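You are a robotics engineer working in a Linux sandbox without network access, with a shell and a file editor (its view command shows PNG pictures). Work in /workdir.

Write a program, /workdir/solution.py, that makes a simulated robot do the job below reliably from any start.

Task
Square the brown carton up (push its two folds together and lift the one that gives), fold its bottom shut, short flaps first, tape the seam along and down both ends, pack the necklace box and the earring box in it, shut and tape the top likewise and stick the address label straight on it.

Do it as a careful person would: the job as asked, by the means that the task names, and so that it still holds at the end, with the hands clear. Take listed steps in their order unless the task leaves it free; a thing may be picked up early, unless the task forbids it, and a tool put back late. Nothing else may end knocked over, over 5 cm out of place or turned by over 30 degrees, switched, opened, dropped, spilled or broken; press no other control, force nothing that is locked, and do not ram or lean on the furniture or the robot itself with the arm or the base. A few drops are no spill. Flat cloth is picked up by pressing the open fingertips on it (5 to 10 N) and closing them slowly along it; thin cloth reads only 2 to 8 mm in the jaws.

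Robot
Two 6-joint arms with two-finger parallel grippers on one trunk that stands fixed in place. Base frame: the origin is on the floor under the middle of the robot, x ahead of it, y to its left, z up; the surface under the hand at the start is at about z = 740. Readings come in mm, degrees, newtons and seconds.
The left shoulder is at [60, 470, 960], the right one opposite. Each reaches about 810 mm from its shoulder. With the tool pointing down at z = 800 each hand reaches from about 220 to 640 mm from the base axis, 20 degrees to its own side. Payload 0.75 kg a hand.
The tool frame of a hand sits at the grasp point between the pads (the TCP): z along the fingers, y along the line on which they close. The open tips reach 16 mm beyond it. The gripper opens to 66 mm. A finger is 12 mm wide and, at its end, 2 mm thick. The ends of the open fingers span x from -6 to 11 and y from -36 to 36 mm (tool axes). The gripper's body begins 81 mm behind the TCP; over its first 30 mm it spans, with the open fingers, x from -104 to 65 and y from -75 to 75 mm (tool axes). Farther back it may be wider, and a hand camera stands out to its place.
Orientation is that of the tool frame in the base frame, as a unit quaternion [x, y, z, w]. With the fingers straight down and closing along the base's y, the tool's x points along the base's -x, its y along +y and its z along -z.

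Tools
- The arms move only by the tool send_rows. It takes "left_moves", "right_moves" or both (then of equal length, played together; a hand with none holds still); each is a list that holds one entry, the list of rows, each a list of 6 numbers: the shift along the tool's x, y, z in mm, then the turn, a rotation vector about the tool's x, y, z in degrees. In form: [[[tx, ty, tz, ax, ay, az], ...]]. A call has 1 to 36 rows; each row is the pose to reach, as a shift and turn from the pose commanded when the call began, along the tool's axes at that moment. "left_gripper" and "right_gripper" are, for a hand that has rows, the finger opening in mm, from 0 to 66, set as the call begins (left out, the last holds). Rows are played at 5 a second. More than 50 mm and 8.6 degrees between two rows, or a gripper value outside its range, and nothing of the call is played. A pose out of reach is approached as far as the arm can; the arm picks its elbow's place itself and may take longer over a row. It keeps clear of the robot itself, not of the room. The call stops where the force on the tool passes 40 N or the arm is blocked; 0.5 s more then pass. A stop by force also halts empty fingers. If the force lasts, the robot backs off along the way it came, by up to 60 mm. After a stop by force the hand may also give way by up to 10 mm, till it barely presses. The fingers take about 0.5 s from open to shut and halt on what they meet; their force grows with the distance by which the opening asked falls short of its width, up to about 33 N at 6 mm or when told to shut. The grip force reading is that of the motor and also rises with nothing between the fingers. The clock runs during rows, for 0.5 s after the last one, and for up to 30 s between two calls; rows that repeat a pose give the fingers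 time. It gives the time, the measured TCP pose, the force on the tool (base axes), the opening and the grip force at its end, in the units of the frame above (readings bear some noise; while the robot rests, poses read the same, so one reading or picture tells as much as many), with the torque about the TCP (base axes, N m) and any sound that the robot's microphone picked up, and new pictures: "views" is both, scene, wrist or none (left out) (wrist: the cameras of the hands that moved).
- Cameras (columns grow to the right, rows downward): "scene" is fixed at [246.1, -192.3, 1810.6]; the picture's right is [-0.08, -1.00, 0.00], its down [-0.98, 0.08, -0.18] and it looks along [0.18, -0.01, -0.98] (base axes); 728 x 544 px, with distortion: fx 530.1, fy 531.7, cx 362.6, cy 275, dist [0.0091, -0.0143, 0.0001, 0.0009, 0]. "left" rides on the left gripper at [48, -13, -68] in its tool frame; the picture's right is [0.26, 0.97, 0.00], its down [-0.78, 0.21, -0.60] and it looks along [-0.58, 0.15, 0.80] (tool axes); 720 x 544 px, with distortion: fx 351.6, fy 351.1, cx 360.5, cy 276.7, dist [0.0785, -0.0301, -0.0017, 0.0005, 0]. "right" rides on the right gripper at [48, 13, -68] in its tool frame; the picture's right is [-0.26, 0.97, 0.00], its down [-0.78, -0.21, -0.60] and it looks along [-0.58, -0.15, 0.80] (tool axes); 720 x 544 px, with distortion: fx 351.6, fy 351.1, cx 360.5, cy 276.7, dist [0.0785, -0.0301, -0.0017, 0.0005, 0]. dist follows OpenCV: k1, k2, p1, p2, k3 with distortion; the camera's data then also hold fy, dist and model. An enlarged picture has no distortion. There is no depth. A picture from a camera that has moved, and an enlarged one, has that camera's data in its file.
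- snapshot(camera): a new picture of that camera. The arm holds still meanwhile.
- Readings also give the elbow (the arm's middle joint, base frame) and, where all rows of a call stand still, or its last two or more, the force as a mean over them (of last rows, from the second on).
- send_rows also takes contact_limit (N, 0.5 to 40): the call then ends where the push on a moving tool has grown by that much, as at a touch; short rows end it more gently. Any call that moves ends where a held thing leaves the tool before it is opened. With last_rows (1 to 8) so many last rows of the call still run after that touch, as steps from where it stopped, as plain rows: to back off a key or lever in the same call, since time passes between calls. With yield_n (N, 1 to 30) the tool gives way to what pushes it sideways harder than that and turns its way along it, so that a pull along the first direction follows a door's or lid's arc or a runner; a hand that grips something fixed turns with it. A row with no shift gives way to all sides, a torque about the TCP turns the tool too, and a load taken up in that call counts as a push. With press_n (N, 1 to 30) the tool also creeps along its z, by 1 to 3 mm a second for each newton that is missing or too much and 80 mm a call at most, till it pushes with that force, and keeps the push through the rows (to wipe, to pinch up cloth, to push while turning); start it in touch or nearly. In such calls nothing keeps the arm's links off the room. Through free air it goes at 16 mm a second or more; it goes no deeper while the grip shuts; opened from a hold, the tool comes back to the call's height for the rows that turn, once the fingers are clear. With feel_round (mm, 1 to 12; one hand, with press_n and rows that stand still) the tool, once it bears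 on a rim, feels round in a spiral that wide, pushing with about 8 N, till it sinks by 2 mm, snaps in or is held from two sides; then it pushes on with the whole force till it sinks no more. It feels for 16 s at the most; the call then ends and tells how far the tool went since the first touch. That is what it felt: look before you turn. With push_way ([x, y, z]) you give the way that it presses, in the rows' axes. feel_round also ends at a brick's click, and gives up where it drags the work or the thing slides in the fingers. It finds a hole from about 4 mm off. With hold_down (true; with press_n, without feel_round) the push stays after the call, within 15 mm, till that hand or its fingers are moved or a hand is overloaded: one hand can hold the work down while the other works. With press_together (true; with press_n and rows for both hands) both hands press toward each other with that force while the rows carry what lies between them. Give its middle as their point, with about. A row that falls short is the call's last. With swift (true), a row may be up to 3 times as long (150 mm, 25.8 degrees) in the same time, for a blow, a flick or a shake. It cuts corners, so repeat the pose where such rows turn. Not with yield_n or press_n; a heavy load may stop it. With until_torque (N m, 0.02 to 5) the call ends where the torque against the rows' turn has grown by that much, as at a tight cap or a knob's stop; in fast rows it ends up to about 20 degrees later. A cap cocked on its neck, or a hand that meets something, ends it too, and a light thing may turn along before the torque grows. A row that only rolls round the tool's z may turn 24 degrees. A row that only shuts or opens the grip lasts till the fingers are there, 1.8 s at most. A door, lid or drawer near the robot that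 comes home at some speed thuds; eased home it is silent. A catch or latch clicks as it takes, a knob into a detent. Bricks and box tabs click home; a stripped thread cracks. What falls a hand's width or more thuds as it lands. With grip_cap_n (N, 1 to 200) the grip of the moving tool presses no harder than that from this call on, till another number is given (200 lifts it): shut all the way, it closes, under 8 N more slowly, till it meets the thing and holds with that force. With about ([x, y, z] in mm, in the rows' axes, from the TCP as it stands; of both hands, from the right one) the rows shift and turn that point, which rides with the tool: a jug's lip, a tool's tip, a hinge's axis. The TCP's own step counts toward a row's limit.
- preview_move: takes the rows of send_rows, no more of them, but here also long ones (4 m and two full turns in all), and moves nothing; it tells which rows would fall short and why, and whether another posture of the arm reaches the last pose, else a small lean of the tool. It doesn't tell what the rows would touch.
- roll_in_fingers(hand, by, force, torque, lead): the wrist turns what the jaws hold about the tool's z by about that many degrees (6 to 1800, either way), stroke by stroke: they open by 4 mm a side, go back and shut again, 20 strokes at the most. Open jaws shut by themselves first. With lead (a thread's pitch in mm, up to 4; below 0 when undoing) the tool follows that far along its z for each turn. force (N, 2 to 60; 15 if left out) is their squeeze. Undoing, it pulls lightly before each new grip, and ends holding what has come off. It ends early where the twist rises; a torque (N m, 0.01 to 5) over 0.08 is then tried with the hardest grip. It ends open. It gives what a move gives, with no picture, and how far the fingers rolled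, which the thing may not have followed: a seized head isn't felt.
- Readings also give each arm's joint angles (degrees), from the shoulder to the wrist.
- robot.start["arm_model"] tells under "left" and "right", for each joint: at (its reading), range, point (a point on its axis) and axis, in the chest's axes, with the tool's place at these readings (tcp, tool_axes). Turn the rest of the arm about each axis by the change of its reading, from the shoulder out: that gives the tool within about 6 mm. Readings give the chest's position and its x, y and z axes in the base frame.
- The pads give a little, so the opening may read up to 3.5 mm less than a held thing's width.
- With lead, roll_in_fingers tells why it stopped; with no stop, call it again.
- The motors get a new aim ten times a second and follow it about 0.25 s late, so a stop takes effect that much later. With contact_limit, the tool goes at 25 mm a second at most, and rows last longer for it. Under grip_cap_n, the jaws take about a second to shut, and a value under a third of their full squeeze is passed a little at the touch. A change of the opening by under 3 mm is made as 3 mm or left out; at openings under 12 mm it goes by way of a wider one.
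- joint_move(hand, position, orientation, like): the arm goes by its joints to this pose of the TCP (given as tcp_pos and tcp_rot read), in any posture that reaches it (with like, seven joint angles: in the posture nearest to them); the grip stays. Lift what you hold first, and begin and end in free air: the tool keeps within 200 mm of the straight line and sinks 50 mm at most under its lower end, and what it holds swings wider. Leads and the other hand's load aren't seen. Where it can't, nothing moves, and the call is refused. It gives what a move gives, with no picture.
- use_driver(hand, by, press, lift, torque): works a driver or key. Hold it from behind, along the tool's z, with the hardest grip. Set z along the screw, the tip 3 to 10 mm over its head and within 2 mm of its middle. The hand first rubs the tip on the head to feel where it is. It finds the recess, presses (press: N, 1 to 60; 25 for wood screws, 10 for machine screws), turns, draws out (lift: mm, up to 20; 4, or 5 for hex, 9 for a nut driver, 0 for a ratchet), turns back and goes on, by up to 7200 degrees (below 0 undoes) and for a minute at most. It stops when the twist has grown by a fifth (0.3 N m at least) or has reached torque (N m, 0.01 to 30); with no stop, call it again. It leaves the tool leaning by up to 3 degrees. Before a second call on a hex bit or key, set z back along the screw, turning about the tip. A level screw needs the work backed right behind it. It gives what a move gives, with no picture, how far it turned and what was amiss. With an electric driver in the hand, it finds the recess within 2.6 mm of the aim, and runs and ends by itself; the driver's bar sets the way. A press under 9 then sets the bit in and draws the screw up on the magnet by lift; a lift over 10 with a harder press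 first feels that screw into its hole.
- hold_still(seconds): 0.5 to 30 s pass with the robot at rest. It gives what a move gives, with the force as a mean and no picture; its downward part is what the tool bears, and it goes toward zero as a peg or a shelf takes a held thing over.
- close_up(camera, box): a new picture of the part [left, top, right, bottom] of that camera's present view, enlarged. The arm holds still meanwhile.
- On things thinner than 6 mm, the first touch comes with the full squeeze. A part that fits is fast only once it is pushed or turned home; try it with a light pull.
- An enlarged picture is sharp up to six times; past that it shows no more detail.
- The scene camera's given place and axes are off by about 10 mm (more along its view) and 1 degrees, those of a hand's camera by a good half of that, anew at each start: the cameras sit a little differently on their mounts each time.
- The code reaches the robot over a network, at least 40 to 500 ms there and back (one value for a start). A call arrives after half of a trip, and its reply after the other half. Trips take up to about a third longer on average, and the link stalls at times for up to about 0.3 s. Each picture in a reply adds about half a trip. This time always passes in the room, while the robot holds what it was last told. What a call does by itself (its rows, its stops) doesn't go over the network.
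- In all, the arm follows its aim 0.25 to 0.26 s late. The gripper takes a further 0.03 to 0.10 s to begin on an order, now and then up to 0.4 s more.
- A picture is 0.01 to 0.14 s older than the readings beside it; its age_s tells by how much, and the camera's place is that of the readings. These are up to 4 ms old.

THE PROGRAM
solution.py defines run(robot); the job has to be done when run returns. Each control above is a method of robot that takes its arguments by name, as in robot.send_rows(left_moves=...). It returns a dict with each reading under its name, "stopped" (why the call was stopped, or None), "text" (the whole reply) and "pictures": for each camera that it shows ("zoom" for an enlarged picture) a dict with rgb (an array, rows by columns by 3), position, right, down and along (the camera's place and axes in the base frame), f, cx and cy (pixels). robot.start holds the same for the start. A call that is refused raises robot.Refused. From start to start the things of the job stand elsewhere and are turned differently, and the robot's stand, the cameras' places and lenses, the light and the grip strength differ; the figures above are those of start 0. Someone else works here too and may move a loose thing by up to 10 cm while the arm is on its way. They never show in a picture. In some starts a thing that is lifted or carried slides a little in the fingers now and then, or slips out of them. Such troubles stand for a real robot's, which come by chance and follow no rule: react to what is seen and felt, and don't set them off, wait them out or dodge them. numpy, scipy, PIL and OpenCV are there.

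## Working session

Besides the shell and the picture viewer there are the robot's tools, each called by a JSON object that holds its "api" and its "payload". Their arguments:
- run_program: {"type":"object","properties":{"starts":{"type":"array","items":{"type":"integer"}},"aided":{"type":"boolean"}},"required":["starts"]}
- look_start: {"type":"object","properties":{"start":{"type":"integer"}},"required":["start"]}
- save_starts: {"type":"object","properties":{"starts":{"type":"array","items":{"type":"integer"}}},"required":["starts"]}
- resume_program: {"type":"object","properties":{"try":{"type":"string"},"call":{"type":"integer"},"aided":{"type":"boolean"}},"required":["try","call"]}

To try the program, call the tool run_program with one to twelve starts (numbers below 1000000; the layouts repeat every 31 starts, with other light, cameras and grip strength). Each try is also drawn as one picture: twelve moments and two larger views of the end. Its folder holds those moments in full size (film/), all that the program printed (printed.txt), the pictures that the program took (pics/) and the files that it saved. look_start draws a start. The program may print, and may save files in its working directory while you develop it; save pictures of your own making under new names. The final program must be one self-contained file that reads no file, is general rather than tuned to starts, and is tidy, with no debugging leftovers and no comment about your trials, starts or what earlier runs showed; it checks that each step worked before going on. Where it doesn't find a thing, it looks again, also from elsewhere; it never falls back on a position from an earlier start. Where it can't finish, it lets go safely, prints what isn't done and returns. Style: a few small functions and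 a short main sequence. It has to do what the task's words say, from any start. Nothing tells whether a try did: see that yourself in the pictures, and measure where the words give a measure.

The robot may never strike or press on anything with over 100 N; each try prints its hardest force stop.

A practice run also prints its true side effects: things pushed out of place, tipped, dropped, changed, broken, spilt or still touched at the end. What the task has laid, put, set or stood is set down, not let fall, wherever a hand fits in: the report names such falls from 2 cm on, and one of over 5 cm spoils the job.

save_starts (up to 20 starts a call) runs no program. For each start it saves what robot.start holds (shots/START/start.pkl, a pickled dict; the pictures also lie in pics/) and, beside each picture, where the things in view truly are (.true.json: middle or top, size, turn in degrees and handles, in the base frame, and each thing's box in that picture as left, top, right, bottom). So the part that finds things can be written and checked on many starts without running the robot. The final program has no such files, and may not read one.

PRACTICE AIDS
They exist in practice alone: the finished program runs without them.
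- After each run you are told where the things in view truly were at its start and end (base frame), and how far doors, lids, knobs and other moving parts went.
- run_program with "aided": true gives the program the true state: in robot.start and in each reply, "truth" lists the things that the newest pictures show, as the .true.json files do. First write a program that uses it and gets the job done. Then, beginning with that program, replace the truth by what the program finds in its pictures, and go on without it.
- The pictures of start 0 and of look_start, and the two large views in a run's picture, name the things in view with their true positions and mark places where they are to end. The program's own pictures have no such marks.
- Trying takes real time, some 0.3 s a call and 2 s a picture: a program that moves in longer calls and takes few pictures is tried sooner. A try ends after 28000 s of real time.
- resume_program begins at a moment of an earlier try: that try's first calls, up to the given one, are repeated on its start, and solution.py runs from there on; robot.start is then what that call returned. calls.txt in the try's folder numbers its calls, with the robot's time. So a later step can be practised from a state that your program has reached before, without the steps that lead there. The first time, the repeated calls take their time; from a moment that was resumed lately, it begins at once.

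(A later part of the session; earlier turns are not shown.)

```bash
cd /workdir; ls; ls dev runs; wc -l dev/*.py
```

```text
__pycache__
dev
mk
mont.py
pics
runs
shots
show
solution.py
start0
summ.py
dev:
cal1.py
cal2.py
cal3.py
calib.py
col.py
e1.py
e10.py
e11.py
e12.py
e13.py
e2.py
e3.py
e4.py
e5.py
e6.py
e7.py
e8.py
e9.py
id.py
id2.py
lay.py
leaf.png
lib0.py
lib1.py
t_cal.py
tools.py
vis0.py

runs:
003_start0
004_start0
005_start0
005_start1
006_start0
007_start0
007_start31
008_start0
009_start7
010_start7
011_start7
012_start7
013_start7
014_start7
015_start7
016_start7
017_start7
018_start7
019_start7
020_start7
021_start7
022_start7
023_start7
024_start7
025_start7
026_start7
027_start7
028_start7
   26 dev/cal1.py
   49 dev/cal2.py
   39 dev/cal3.py
  104 dev/calib.py
  137 dev/col.py
   29 dev/e1.py
   16 dev/e10.py
   18 dev/e11.py
   25 dev/e12.py
   44 dev/e13.py
   30 dev/e2.py
   30 dev/e3.py
   21 dev/e4.py
    9 dev/e5.py
   14 dev/e6.py
   15 dev/e7.py
   18 dev/e8.py
   15 dev/e9.py
   23 dev/id.py
   23 dev/id2.py
   28 dev/lay.py
   77 dev/lib0.py
  146 dev/lib1.py
   37 dev/t_cal.py
   18 dev/tools.py
   21 dev/vis0.py
 1012 total
```

```bash
cd /workdir; cat dev/lib0.py dev/vis0.py dev/lib1.py
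```

```text
import json, time, pickle
import numpy as np
import cv2
from scipy.spatial.transform import Rotation as Rot, Slerp

def unit(v):
    v = np.asarray(v, float); return v/np.linalg.norm(v)
def rot(axis, deg):
    return Rot.from_rotvec(unit(axis)*np.radians(deg)).as_matrix()
def tool(z, y):
    z = unit(z); y = unit(np.asarray(y, float)-z*np.dot(y, z))
    return np.column_stack([np.cross(y, z), y, z])
def ang(A, B):
    return np.degrees(Rot.from_matrix(A.T@B).magnitude())
def pose(r, h):
    return np.array(r[h+'_tcp_pos']), Rot.from_quat(r[h+'_tcp_rot']).as_matrix()
DOWN = tool([0,0,-1],[0,1,0])
np.set_printoptions(precision=1, suppress=True, linewidth=200)

SIDE = {'left': 1, 'right': -1}
UPPER, FORE, HAND = 305.9, 300.0, 199.8
LO = np.array([-175, -104, 2, -175, -105, -175.]); HI = np.array([175, 70, 178, 175, 126, 175.])
FLANGE = np.array([[0,0,1],[0,1,0],[-1,0,0.]])
def rx(a):
    c, s = np.cos(np.radians(a)), np.sin(np.radians(a)); return np.array([[1,0,0],[0,c,-s],[0,s,c]])
def ry(a):
    c, s = np.cos(np.radians(a)), np.sin(np.radians(a)); return np.array([[c,0,s],[0,1,0],[-s,0,c]])
def rz(a):
    c, s = np.cos(np.radians(a)), np.sin(np.radians(a)); return np.array([[c,-s,0],[s,c,0],[0,0,1]])
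def chain(h, q):
    s = SIDE[h]
    base = np.array([60, 470*s, 960.]); A = rz(-s*q[0])
    elbow = base + A@ry(q[1]-78.75)@[UPPER,0,0]
    F = A@ry(q[1]+q[2]-90); wrist = elbow + F[:,0]*FORE
    G = F@rx(-s*q[3]); H = G@ry(q[4]); R = H@rx(-s*q[5])@FLANGE
    p = wrist + R[:,2]*HAND
    axes = np.array([[0,0,-s], A[:,1], A[:,1], -s*F[:,0], G[:,1], -s*R[:,2]])
    pts = np.array([base, base, elbow, wrist, wrist, wrist])
    return p, R, axes, pts
def fk(h, q):
    return chain(h, q)[:2]
def jac(h, q):
    p, R, axes, pts = chain(h, q)
    return np.vstack([np.cross(axes, p-pts).T/1000, axes.T])
def ik_all(h, p, R):
    s = SIDE[h]
    w = np.asarray(p, float) - R[:,2]*HAND - [60, 470*s, 960]
    d = np.linalg.norm(w)
    if d > UPPER+FORE-0.5 or d < 20: return []
    az = np.degrees(np.arctan2(w[1], w[0])); el = np.degrees(np.arcsin(w[2]/d))
    e1 = el + np.degrees(np.arccos((UPPER**2+d*d-FORE**2)/(2*UPPER*d)))
    e2 = el - np.degrees(np.arccos((FORE**2+d*d-UPPER**2)/(2*FORE*d)))
    q2 = 78.75-e1; q3 = 90-q2-e2
    M = (rz(az)@ry(-e2)).T@R@FLANGE.T
    b = np.degrees(np.arccos(np.clip(M[0,0], -1, 1)))
    a = np.degrees(np.arctan2(M[1,0], -M[2,0])); c = np.degrees(np.arctan2(M[0,1], M[0,2]))
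    wrap = lambda v: (v+180) % 360-180
    return [np.array([-s*az, q2, q3, wrap(-s*(a+k)), m*b, wrap(-s*(c+k))]) for k, m in ((0, 1), (180, -1))]
def ik(h, p, R, near):
    sol = ik_all(h, p, R)
    return min(sol, key=lambda q: np.abs(q-near).sum()) if sol else None
def joints(r, h):
    return np.delete(np.array(r[h+'_joint angles'], float), 2)

class Log:
    def __init__(self, robot):
        self.robot = robot; self.start = robot.start; self.Refused = robot.Refused; self.calls = []
    def __getattr__(self, name):
        def f(**kw):
            r = getattr(self.robot, name)(**kw)
            self.calls.append((name, kw, {k: v for k, v in r.items() if k != 'pictures'}))
            extra={k: v for k, v in r.items() if not k.startswith(('left', 'right', 'chest')) and k not in ('taken', 't', 'text', 'pictures', 'truth', 'stopped')}
            if extra: print('  EXTRA', r.get('t'), name, str(extra)[:300])
            return r
        return f
    def save(self, extra=None):
        pickle.dump((self.calls, extra), open('log.pkl', 'wb'))
def cam_of(pic):
    return np.array(pic['position'],float), np.column_stack([pic['right'],pic['down'],pic['along']])
def intr(pic):
    K=np.array([[pic['f'],0,pic['cx']],[0,pic.get('fy',pic['f']),pic['cy']],[0,0,1.]])
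    return K,np.array(pic.get('dist',np.zeros(5)),float)
def ortho(C):
    u,_,v=np.linalg.svd(C); return u@v
def proj(pic,P,cam=None):
    c,C=cam or pic.get('cam') or cam_of(pic); K,d=intr(pic)
    X=(np.asarray(P,float)-c)@C; x=X[...,0]/X[...,2]; y=X[...,1]/X[...,2]; r2=x*x+y*y
    g=1+d[0]*r2+d[1]*r2*r2+d[4]*r2**3
    xd=x*g+2*d[2]*x*y+d[3]*(r2+2*x*x); yd=y*g+d[2]*(r2+2*y*y)+2*d[3]*x*y
    out=np.stack([xd*K[0,0]+K[0,2],yd*K[1,1]+K[1,2]],-1)
    out[(X[...,2]<1)|(r2>2.5)]=-1e4
    return out
def rays(pic,uv,cam=None):
    c,C=cam or pic.get('cam') or cam_of(pic); K,d=intr(pic)
    n=cv2.undistortPoints(np.asarray(uv,float).reshape(-1,1,2),K,d).reshape(-1,2)
    return np.column_stack([n,np.ones(len(n))])@C.T
def onplane(pic,uv,z,cam=None):
    c,C=cam or pic.get('cam') or cam_of(pic); r=rays(pic,uv,cam); return c+r*((z-c[2])/r[:,2])[:,None]
import re
SAG = np.array([0, -.22, -.11, -.67, -.66, 0]); FRIC = np.array([.17, .49, .12, .14, .17, .15]); LOADF = np.array([0, .09, .09, 0, 0, 0])
def gravity(h, q):
    p, R, ax, pts = chain(h, q)
    ms = [(.8, (pts[1]+pts[2])/2, 1), (.3, pts[2]*.7+pts[3]*.3, 2), (.4, pts[2]*.2+pts[3]*.8, 3), (.15, pts[3]+R[:,2]*50, 4), (.55, p-R[:,2]*105-R[:,0]*10, 5)]
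    t = np.zeros(6)
    for m, x, l in ms:
        t[:l+1] += m*.00981*np.einsum('ij,ij->i', np.cross(x-pts[:l+1], [0,0,-1]), ax[:l+1])
    return t
def lag(h, q, way):
    g = gravity(h, q)
    return SAG*g + way*(FRIC+LOADF*np.abs(g))
def quat(R): return Rot.from_matrix(R).as_quat().tolist()
def between(a, b, t):
    return a[0]+(b[0]-a[0])*t, a[1]@Rot.from_rotvec(Rot.from_matrix(a[1].T@b[1]).as_rotvec()*t).as_matrix()

class Arm:
    def __init__(self, h):
        self.h = h; self.off = np.zeros(6); self.mount = np.zeros(6); self.cmd = None
        self.bias = np.zeros(6); self.way = np.zeros(6)
    def read(self, r):
        h = self.h; p, R = pose(r, h); q = joints(r, h)
        fine = ik(h, p, R, q)
        if fine is not None and np.abs(fine-q).max() < 1: q = fine
        self.q = q+self.off; self.p, self.R = fk(h, self.q); self.force = np.array(r[h+'_wrist_force']); self.opening = r[h+'_opening']
    def set_offsets(self, off, mount):
        self.q = self.q+off-self.off; self.goal = self.goal+off-self.off; self.off, self.mount = off, mount
        self.p, self.R = fk(self.h, self.q); self.aim = fk(self.h, self.goal)
    def order(self, q):
        step = q-self.goal
        self.way = np.clip(self.way+step/.15, -1, 1); self.goal = q
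        self.aim = fk(self.h, q)
        return fk(self.h, q-self.off+lag(self.h, q, self.way)+self.bias)

class Bot:
    def __init__(self, robot):
        self.robot = robot; self.arms = {h: Arm(h) for h in SIDE}; self.L = self.arms['left']; self.R = self.arms['right']
        self.scene_error = np.zeros(6); self.took(robot.start)
    def took(self, r):
        self.r = r
        if 'truth' in r: self.truth = {t['name'].replace('brown carton ', ''): t for t in r['truth']}
        if 'left_tcp_pos' in r:
            for a in self.arms.values(): a.read(r)
            self.t = r['t']
        return r
    def jump(self, h, p, R, near=None):
        a = self.arms[h]; q = ik(h, p, R, a.q if near is None else near)
        a.goal = a.q; a.bias[:] = 0; cmd = a.order(q)
        r = self.took(self.robot.joint_move(hand=h, position=cmd[0].tolist(), orientation=quat(cmd[1]), like=np.insert(q-a.off, 2, 0).tolist()))
        a.cmd = cmd
        if r['stopped']: print('STOP jump', r['stopped'])
    def play(self, cmds, grip={}, **kw):
        rows = {h: [self.arms[h].cmd] for h in cmds}
        for step in zip(*cmds.values()):
            n = int(max(max(np.linalg.norm(c[0]-rows[h][-1][0])/48, ang(c[1], rows[h][-1][1])/8.2) for h, c in zip(cmds, step)))+1
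            for h, c in zip(cmds, step): rows[h] += [between(rows[h][-1], c, (i+1)/n) for i in range(n)]
        cmds = {h: c[1:] for h, c in rows.items()}
        n = len(next(iter(cmds.values())))
        for i in range(0, n, 36):
            args = dict(kw)
            for h, c in cmds.items():
                p0, R0 = self.arms[h].cmd
                args[h+'_moves'] = [[np.append(R0.T@(p-p0), np.degrees(Rot.from_matrix(R0.T@R).as_rotvec())).tolist() for p, R in c[i:i+36]]]
                if h in grip: args[h+'_gripper'] = grip[h]
            r = self.took(self.robot.send_rows(**args))
            for h, c in cmds.items(): self.arms[h].cmd = c[i:i+36][-1]
            if r['stopped'] or 'short' in r['text']:
                print('STOP', r['t'], r['stopped'], [l for l in r['text'].split('\n') if 'short' in l])
            if r['stopped']:
                for h in cmds: self.jump(h, self.arms[h].p, self.arms[h].R)
                return False
        return True
    def follow(self, paths, grip={}, speed=20, turn=5, **kw):
        """paths: hand -> list of true poses (equal lengths)"""
        dense = {h: [] for h in paths}; last = {h: self.arms[h].aim for h in paths}
        for k in range(len(next(iter(paths.values())))):
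            n = max(max(np.linalg.norm(np.asarray(w[k][0])-last[h][0])/speed, ang(w[k][1], last[h][1])/turn) for h, w in paths.items())
            n = max(1, int(np.ceil(n)))
            for h, w in paths.items():
                nxt = (np.asarray(w[k][0], float), w[k][1])
                dense[h] += [between(last[h], nxt, (i+1)/n) for i in range(n)]; last[h] = nxt
        cmds = {}
        for h, w in dense.items():
            a = self.arms[h]; cmds[h] = []
            for p, R in w:
                q = ik(h, p, R, a.goal)
                if q is None or (q < LO).any() or (q > HI).any(): raise RuntimeError(f'{h} cannot reach {p} {q}')
                cmds[h].append(a.order(q))
        return self.play(cmds, grip, **kw)
    def swing(self, goals, grip={}):
        n = 1
        for h, q in goals.items():
            poses = [fk(h, g) for g in np.linspace(self.arms[h].goal, q, 13)]
            n = max(n, *(12*max(np.linalg.norm(u[0]-v[0])/34, ang(u[1], v[1])/6.5) for u, v in zip(poses, poses[1:])))
        steps = np.linspace(0, 1, int(n)+2)[1:].tolist()+[1]
        starts = {h: self.arms[h].goal for h in goals}
        return self.play({h: [self.arms[h].order(starts[h]+(q-starts[h])*t) for t in steps] for h, q in goals.items()}, grip)
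    def view(self, cam='scene', box=None):
        h = None if cam == 'scene' else cam
        v = dict(self.look(cam, box), hand=h, q=h and self.arms[h].q-self.arms[h].off)
        v['grey'] = cv2.cvtColor(v['rgb'], cv2.COLOR_RGB2GRAY)
        v['cam'] = true_cam(v, self.arms[h].off, self.arms[h].mount) if h else true_cam(v, None, self.scene_error)
        return v
    def go(self, h, *poses, grip=None, **kw):
        return self.follow({h: list(poses)}, {} if grip is None else {h: grip}, **kw)
    def grip(self, h, w, **kw):
        return self.play({h: [self.arms[h].cmd]*2}, {h: w}, **kw)
    def settle(self, *hands, tol=1.2, tries=3):
        for _ in range(tries):
            cmds = {}
            for h in hands:
                a = self.arms[h]; e = a.goal-a.q
                if np.linalg.norm(a.aim[0]-a.p) < tol and np.abs(e).max() < .6: continue
                big = np.abs(e) > .06
                a.bias += np.where(big & (e*a.way > 0), e*.9, 0); a.way = np.where(big, np.sign(e), a.way)
                cmds[h] = [a.order(a.goal)]*2
            if not cmds: return
            self.play(cmds)
    def look(self, cam='scene', box=None):
        r = self.took(self.robot.snapshot(camera=cam) if box is None else self.robot.close_up(camera=cam, box=[int(v) for v in box]))
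        return r['pictures'][cam if box is None else 'zoom']
    def say(self, tag=''):
        s = f'{self.t:.0f}s {tag}:'
        for a in self.arms.values():
            if a.cmd is not None: s += f' {a.h[0].upper()}{a.p.round().astype(int)} e{a.p-a.aim[0]} F{a.force.round().astype(int)}' + (f' o{a.opening}' if 0 < a.opening < 66 else '')
        print(re.sub(' +', ' ', s))
    def state(self, tag=''):
        t = self.truth; c = t.get('brown carton')
        s = f'   [{tag}] ' + (f"front {c['centre']} yaw {c['yaw']} tilt {c['tilt']} " if c else '')
        s += ' '.join(f"{''.join(w[0] for w in k.split())}={v['now']:.0f}" for k, v in sorted(t.items()) if 'now' in v)
        print(s)
def dev_save(b, name, **extra):
    st = {h: {k: v for k, v in vars(a).items()} for h, a in b.arms.items()}
    pickle.dump((st, {k: v for k, v in vars(b).items() if k not in ('robot', 'arms', 'L', 'R', 'r')}, extra), open(f'state_{name}.pkl', 'wb'))
    print('SAVED', name, 'after call', len(b.robot.calls), 't', b.t)
def dev_load(robot, path):
    b = Bot(robot); st, rest, extra = pickle.load(open('/workdir/runs/'+path, 'rb'))
    for h, a in b.arms.items(): vars(a).update(st[h])
    vars(b).update(rest)
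    return b
def lean(toward, deg, y):
    """tool whose fingers point down and, by deg, along the level direction toward"""
    return tool(unit(toward)*np.sin(np.radians(deg))-np.array([0,0,np.cos(np.radians(deg))]), y)
def tip(p, R):
    return np.asarray(p, float)-R@[2.5, 0, 16], R
X, Y, Z = np.eye(3)
```

```bash
cd /workdir; cat dev/col.py dev/calib.py; cat mk show
```

```text
import itertools
class Box:
    def __init__(self, centre, R, size):
        self.c, self.R, self.half = np.asarray(centre, float), R, np.asarray(size, float)/2
    def moved(self, p, R):
        return Box(p+R@self.c, R@self.R, self.half*2)
    def skin(self, step=12):
        g = np.stack(np.meshgrid(*[np.linspace(-1, 1, int(2*a/step)+2) for a in self.half]), -1).reshape(-1, 3)
        return self.c+(g[np.abs(g).max(1) > .999]*self.half)@self.R.T
def span(lo, hi):
    return Box(np.add(lo, hi)/2, np.eye(3), np.abs(np.subtract(hi, lo)))
def rod(a, b, width):
    return Box((a+b)/2, tool(b-a, [.1, .2, 1]), (width, width, np.linalg.norm(b-a)))
BODY = [span((-22, -75, -103), (22, 75, -81)), span((-104, -22, -111), (-22, 22, -96)), span((-125, -22, -145), (-22, 22, -111)),
        span((22, -24, -92), (65, 24, -66)), span((-32, -32, -200), (32, 32, -103))]
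BODY_SKIN = np.vstack([box.skin(14) for box in BODY])
FINGER = np.vstack([np.linspace(np.add(a, np.subtract(b, a)*t), np.add(c, np.subtract(d, c)*t), 8) for t in (0, .5, 1)
                    for a, b, c, d in (((-1, 0, 16), (9, 0, 16), (-34, 4, -62), (31, 4, -62)), ((-1, 2, 16), (9, 2, 16), (-34, 33, -62), (31, 33, -62)))])
def hull(h, q, opening):
    """Balls that cover the hand and the arm. The fingertips may touch, so theirs have a radius below zero."""
    p, R, _, pts = chain(h, q)
    finger = FINGER+[0, opening/2, 0]; slack = -18*np.clip((finger[:, 2]+50)/66, 0, 1)
    arm = np.vstack([np.linspace(pts[3], pts[2], 9), np.linspace(pts[2], pts[1], 7)[1:5]])
    hand = p+np.vstack([finger, finger*[1, -1, 1], BODY_SKIN])@R.T
    return np.vstack([hand, arm]), np.r_[slack, slack, np.zeros(len(BODY_SKIN)), np.full(len(arm), 42)]
def arm_boxes(h, q, opening):
    p, R, _, pts = chain(h, q); w = opening/2
    fingers = [span((-34, -w-33, -81), (31, w+33, -25)), span((-17, -w-17, -25), (20, w+17, 16))]
    return [box.moved(p, R) for box in BODY+fingers]+[rod(pts[3], pts[2], 76), rod(pts[2], pts[1], 80)]
def gaps(P, radii, boxes):
    R = np.hstack([b.R for b in boxes]); shift = np.concatenate([b.c@b.R for b in boxes]); half = np.concatenate([b.half for b in boxes])
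    d = (np.abs(P@R-shift)-half).reshape(len(P), -1, 3); out = np.maximum(d, 0)
    depth = np.minimum(np.maximum(np.maximum(d[..., 0], d[..., 1]), d[..., 2]), 0)
    return (np.sqrt(np.einsum('ijk,ijk->ij', out, out))+depth-radii[:, None]).min(0)
def clearance(h, q, opening, boxes, load=None):
    P, radii = hull(h, q, opening)
    if load is not None:
        p, R = fk(h, q); P = np.vstack([P, p+load@R.T]); radii = np.r_[radii, np.zeros(len(load))]
    return gaps(P, radii, boxes).min()
def joint_margin(q):
    return min((q-LO).min(), (HI-q).min(), q[2]-12)
def trace(h, poses, q):
    qs = []
    for p, R in poses:
        q = ik(h, p, R, q)
        if q is None or joint_margin(q) < 2 or abs(q[4]) < 7 or (qs and np.abs(q-qs[-1]).max() > 65): return None
        qs.append(q)
    return qs
def rate(h, poses, opening, rooms, bar=-99, load=None, enough=30):
    """The best way of the arm through these poses: its score and its joint angles."""
    best = (bar, None)
    for first in ik_all(h, *poses[0]):
        qs = trace(h, poses, first)
        if qs is None: continue
        cost = max(max(0, 20-joint_margin(q))*.6+max(0, 25-abs(q[4]))*.5 for q in qs)+.03*np.abs(np.diff(qs, axis=0)).sum()+.02*abs(first[3])
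        score = enough-cost
        for q, room in list(zip(qs, rooms))[::-1]:
            if score <= best[0]: break
            score = min(score, clearance(h, q, opening, room, load)-cost)
        if score > best[0]: best = (score, qs)
    return best
def choose(h, options, opening, rooms, load=None):
    """options: key -> poses. Gives the key, the poses and the joint angles of the one with most room."""
    best = (-25, None, None)
    for key, poses in options.items():
        score, qs = rate(h, poses, opening, rooms if isinstance(rooms[0], list) else [rooms]*len(poses), best[0], load)
        if qs: best = (score, key, qs)
    if best[1] is None: raise RuntimeError(f'the {h} hand has no way')
    print('   choose', h, np.round(best[1], 1), 'score', round(best[0]), best[2][0].round(), best[2][-1].round())
    return best[1], options[best[1]], best[2]
def line_gap(h, a, b, opening, boxes, load, bar=-99):
    n = int(np.abs(b-a)@[10, 9, 7, 3.5, 3.5, 2.5]/30)+2; worst = 99
    for t in sorted(np.linspace(0, 1, n), key=lambda t: abs(t-.5)):
        worst = min(worst, clearance(h, a+(b-a)*t, opening, boxes, load))
        if worst <= bar: break
    return worst
def route(h, a, b, opening, boxes, load=None):
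    """Joint angles to pass on a free way from a to b."""
    need = min(22, *(clearance(h, q, opening, boxes, load)-3 for q in (a, b)))
    def raised(q, dz):
        p, R = fk(h, q); up = ik(h, p+dz*Z, R, q)
        return up if up is not None and joint_margin(up) > 2 and np.abs(up-q).max() < 60 else np.clip(q-[0, dz/8, 0, 0, 0, 0], LO+2, HI-2)
    rng = np.random.default_rng(0)
    tries = [[]]+[[raised(q, dz) for q in qs] for dz in (60, 130, 220) for qs in ((a,), (b,), (a, b))]
    tries += [[np.clip(q+rng.normal(size=6)*[20, 15, 20, 15, 20, 15]-[0, 20, 0, 0, 0, 0], LO+3, HI-3) for q in (a, b)] for _ in range(120)]
    for via in tries:
        way = [a, *via, b]
        if all(line_gap(h, u, v, opening, boxes, load, need) > need for u, v in zip(way, way[1:])): return way[1:]
    raise RuntimeError(f'the {h} arm has no free way')
def other(h): return 'left' if h == 'right' else 'right'
def around(b, h, boxes):
    a = b.arms[other(h)]
    return boxes+arm_boxes(a.h, a.goal, a.opening)
def travel(b, h, q, boxes, grip=None, load=None):
    a = b.arms[h]
    for via in route(h, a.goal, q, max(a.opening, grip or 0), around(b, h, boxes), load):
        b.swing({h: via}, {} if grip is None else {h: grip})
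    if np.abs(a.q-q).max() > 12: print('POSTURE', a.q, q); b.jump(h, *fk(h, q), q)
def aimed(heading, dip, roll=0):
    """Tool that points along heading, dipped; without roll it closes level and its block is up."""
    return rz(heading)@ry(dip-90)@DOWN@rz(roll)
def finger_at(P, R, y=0):
    return np.asarray(P, float)-R@[4, y, 16], R

LONG, WIDE, TALL, FLAP, CARD = 210, 150, 101, 75, 3.5
class Carton:
    """Squared carton: x along the seam, z out of the end whose flaps are in work, the origin in its middle."""
    def __init__(self, centre, R):
        self.c, self.R = np.asarray(centre, float), R
    def at(self, x, y, z):
        return self.c+self.R@[x, y, z]
    def flap(self, side, end, angle):
        """Middle of the hinge, way to the free edge and outward normal. side: 0, 2 short flaps; 1, 3 long ones."""
        out = rz(90*side)@X; short = side % 2 == 0; s, c = np.sin(np.radians(angle)), np.cos(np.radians(angle))
        hinge = out*(LONG if short else WIDE)/2+Z*end*(TALL/2-CARD*short)
        return self.at(*hinge), self.R@(Z*end*c-out*s), self.R@(Z*end*s+out*c)
    def boxes(self, upper=(0, 0, 0, 0), lower=(0, 0, 0, 0)):
        parts = []
        for side in range(4):
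            out = rz(90*side)@X; deep, wide = (LONG, WIDE) if side % 2 == 0 else (WIDE, LONG)
            parts.append(Box(self.at(*out*(deep+CARD)/2), self.R@rz(90*side), (CARD, wide, TALL)))
            for end, angles in ((1, upper), (-1, lower)):
                if angles[side] is None: continue
                hinge, way, normal = self.flap(side, end, angles[side])
                parts.append(Box(hinge+way*FLAP/2+normal*CARD/2, np.column_stack([normal, np.cross(way, normal), way]), (CARD, wide, FLAP)))
        return parts
def dev_room(truth):
    room = [span((250, -700, 660), (1100, 1000, 740)), span((-400, -650, 633), (175, 650, 835))]
    for n in ('necklace box', 'earring box', 'label feeder', 'red tape gun'):
        if n in truth: t = truth[n]; room.append(Box(t['centre'], rz(t['yaw']), t['size']))
    if 'carton leaflet' in truth:
        t = truth['carton leaflet']; o, B = board_frame(np.array(t['centre']), t['yaw']+90); room.append(Box(o, B, (420, 301, 10)))
    return room
TRUTH7 = {'necklace box': dict(centre=[426, 289, 755], size=[50, 120, 30], yaw=180), 'earring box': dict(centre=[341, 282, 757], size=[50, 70, 34], yaw=-69),
          'label feeder': dict(centre=[533, 206, 777], size=[120, 118, 75], yaw=-122), 'red tape gun': dict(centre=[424, -465, 769], size=[307, 125, 58], yaw=16),
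          'carton leaflet': dict(centre=[731, -118, 873], yaw=-83)}
def over(yaw): return rz(yaw)@DOWN
from scipy.optimize import least_squares
def eye_pose(h, place, target, roll=0, dip=12):
    """Tool pose that puts the hand's camera at place, with target dip degrees above the picture's middle."""
    s = SIDE[h]
    mount = ortho(np.array([[.26*s, .97, 0], [-.78, .21*s, -.6], [-.58, .15*s, .8]]).T)
    along = unit(np.asarray(target, float)-place); down = unit(Z-along*along[2])
    R = np.column_stack([np.cross(down, along), down, along])@rz(roll)@rx(-dip)@mount.T
    return place-R@[48, -13*s, -68], R
def true_cam(view, off, mount):
    h, q = view['hand'], view['q']; c, C = cam_of(view); C = ortho(C)
    if h is None:
        return c+mount[:3], Rot.from_rotvec(np.radians(mount[3:])).as_matrix()@C
    (p0, R0), (p1, R1) = fk(h, q), fk(h, q+off)
    return p1+R1@(R0.T@(c-p0)+mount[:3]), R1@rx(mount[3])@ry(mount[4])@R0.T@C
def board_frame(centre, yaw=0, tilt=30):
    return centre, rz(yaw)@ry(tilt)@np.array([[0, 0, 1], [-1, 0, 0], [0, -1, 0.]])
def warp(view, P, cam=None):
    uv = proj(view, P, cam).astype(np.float32)
    return cv2.remap(view['grey'], uv[..., 0], uv[..., 1], cv2.INTER_LINEAR)
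def match_board(ref, view, board):
    """Pixels of the same spots of the leaflet in two views."""
    o, B = board; size = np.array([760, 520])
    place = lambda xy: o+(xy-size/2)@B[:, :2].T
    grid = np.dstack(np.meshgrid(np.arange(size[0]), np.arange(size[1]))).astype(float)
    a, b = warp(ref, place(grid)), warp(view, place(grid))
    sift = cv2.SIFT_create(contrastThreshold=.02)
    (ka, da), (kb, db) = sift.detectAndCompute(a, None), sift.detectAndCompute(b, None)
    if min(len(ka), len(kb)) < 20: return None
    m = [x for x, y in cv2.BFMatcher().knnMatch(da, db, 2) if x.distance < .8*y.distance]
    if len(m) < 15: return None
    pa, pb = np.array([ka[x.queryIdx].pt for x in m]), np.array([kb[x.trainIdx].pt for x in m])
    H, good = cv2.findHomography(pa, pb, cv2.RANSAC, 2.)
    if H is None or good.sum() < 15: return None
    spots = cv2.goodFeaturesToTrack(a, 300, .02, 9).reshape(-1, 2).astype(int)
    a = cv2.GaussianBlur(a, (0, 0), 1)
    for _ in range(2):
        b = cv2.GaussianBlur(warp(view, place(cv2.perspectiveTransform(grid, H))), (0, 0), 1)
        pa, pb = [], []
        for x, y in spots[(spots >= 16).all(1) & (spots < size-16).all(1)]:
            s = cv2.matchTemplate(b[y-15:y+16, x-15:x+16], a[y-11:y+12, x-11:x+12], cv2.TM_CCOEFF_NORMED)
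            j, i = np.unravel_index(s.argmax(), s.shape)
            if s[j, i] > .9 and 0 < min(i, j) and max(i, j) < 8:
                pa.append([x, y]); pb.append([x+i-4+peak(*s[j, i-1:i+2]), y+j-4+peak(*s[j-1:j+2, i])])
        if len(pa) < 20: return None
        pa, pb = np.array(pa, float), cv2.perspectiveTransform(np.array([pb], float), H)[0]
        H, good = cv2.findHomography(pa, pb, cv2.RANSAC, .7)
        if H is None or good.sum() < 20: return None
    good = good.ravel() > 0
    return proj(ref, place(pa[good])), proj(view, place(pb[good]))
def peak(a, b, c):
    return .5*(a-c)/min(a-2*b+c, -1e-9)
SPREAD = np.array(([1, .6, .6, 2, 2, 3]+[8, 8, 8, .5, .5, .01])*2+[15, 15, 15, 1.2, 1.2, 1.2]+[150, 15, .05])
def fit_board(ref, pairs, centre):
    """Joint offsets and camera mounts of both arms, the scene camera's error, and the leaflet's plane."""
    def parts(x):
        return {'left': (x[:6], x[6:12]), 'right': (x[12:18], x[18:24]), None: (None, x[24:30])}
    def spots(x, uv):
        o, B = board_frame(centre+x[30]*X, x[31], 30+x[32]); cam = true_cam(ref, *parts(x)[ref['hand']])
        d = rays(ref, uv, cam)
        return cam[0]+d*((o-cam[0])@B[:, 2]/(d@B[:, 2]))[:, None]
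    def misses(y):
        x = y*SPREAD
        return np.concatenate([(proj(v, spots(x, a), true_cam(v, *parts(x)[v['hand']]))-b).ravel() for v, a, b in pairs]+[y])
    y = least_squares(misses, np.zeros(len(SPREAD)), max_nfev=15).x
    fit = least_squares(misses, y, loss='soft_l1', f_scale=.5, max_nfev=15); x = fit.x*SPREAD
    P = spots(x, np.vstack([a for _, a, _ in pairs]))
    return parts(x), board_frame(np.median(P, 0), x[31], 30+x[32]), np.median(np.abs(fit.fun))
LOOKS = {'right': [((280, -480, 1160), -50), ((470, -480, 1160), 100), ((280, 50, 1040), 150), ((280, 50, 1160), 50), ((280, -80, 1040), -50)],
         'left': [((470, 120, 1040), 0), ((380, 120, 1160), -100), ((280, -150, 1160), -100), ((470, -20, 940), 0), ((280, -20, 1160), 150)]}
PARK = {'left': np.array([45, -25, 110, 0, 90, 0.])*[0, 1, 1, 1, 1, 1]+[-10, 0, 0, 0, 0, 0], 'right': np.array([-25, -25, 110, 0, 90, 0.])}
def upright(h, p, R):
    sol = ik_all(h, p, R)
    return sol[0] if sol and (sol[0] > LO+2).all() and (sol[0] < HI-2).all() else None
def calibrate(b):
    centre = np.array([740, -200, 870.]); pairs = []
    def glance(h, place, roll, dip=12):
        q = upright(h, *eye_pose(h, np.array(place, float), centre, roll, dip))
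        if q is None: return None
        b.swing({h: q})
        return b.view(h)
    def add(view):
        m = view and match_board(ref, view, board)
        if m: pairs.append((view, *m))
        print('view', view and view['hand'], m and len(m[0]))
    for h in SIDE: b.jump(h, *fk(h, b.arms[h].q))
    b.swing(PARK)
    ref = glance('right', (300, -250, 1040), 0, 20); board = board_frame(centre)
    for h in LOOKS:
        for place, roll in LOOKS[h]:
            add(glance(h, place, roll))
            if len(pairs) == 2:
                _, board, _ = fit_board(ref, pairs, centre); centre = board[0]
        b.swing({h: PARK[h]})
    scene = b.view('scene')
    uv = proj(scene, [board[0]+board[1]@[i, j, 0] for i in (-220, 220) for j in (-160, 160)])
    add(b.view('scene', box_round(scene, uv)))
    parts, board, miss = fit_board(ref, pairs, centre)
    for h in SIDE: b.arms[h].set_offsets(*parts[h])
    b.scene_error = parts[None][1]; b.board = board
    print('calibrated', miss, parts, board)
    return ref, pairs
def box_round(pic, uv, pad=0):
    size = np.array(pic['rgb'].shape[1::-1])
    return np.r_[np.clip(uv.min(0)-pad, 0, size-40), np.clip(uv.max(0)+pad, 40, size)]
#!/bin/sh
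cd /workdir; cat dev/lib0.py dev/vis0.py dev/lib1.py dev/calib.py dev/col.py $(for f in "$@"; do echo dev/$f.py; done) > solution.py; python3 -m py_compile solution.py
#!/usr/bin/env python3
import sys,glob,cv2
sys.path.insert(0,'/workdir')
from mont import mont
run=glob.glob('/workdir/runs/'+sys.argv[1]+'*')[0]; sel=sys.argv[2] if len(sys.argv)>2 else ':'; cols=int(sys.argv[3]) if len(sys.argv)>3 else 2; sc=float(sys.argv[4]) if len(sys.argv)>4 else 1
fs=sorted(glob.glob(run+'/pics/*.png'))
fs=eval('fs[%s]'%sel) if ':' in sel else [fs[int(i)] for i in sel.split(',')]
ims=[]
for f in fs:
    im=cv2.resize(cv2.imread(f),None,fx=sc,fy=sc,interpolation=cv2.INTER_AREA); cv2.putText(im,f.split('/')[-1][:-4],(4,16),0,.55,(0,255,255),2); ims.append(im)
cv2.imwrite('/workdir/pics/a.png',mont(ims,cols)); print(len(fs),'pictures')
```

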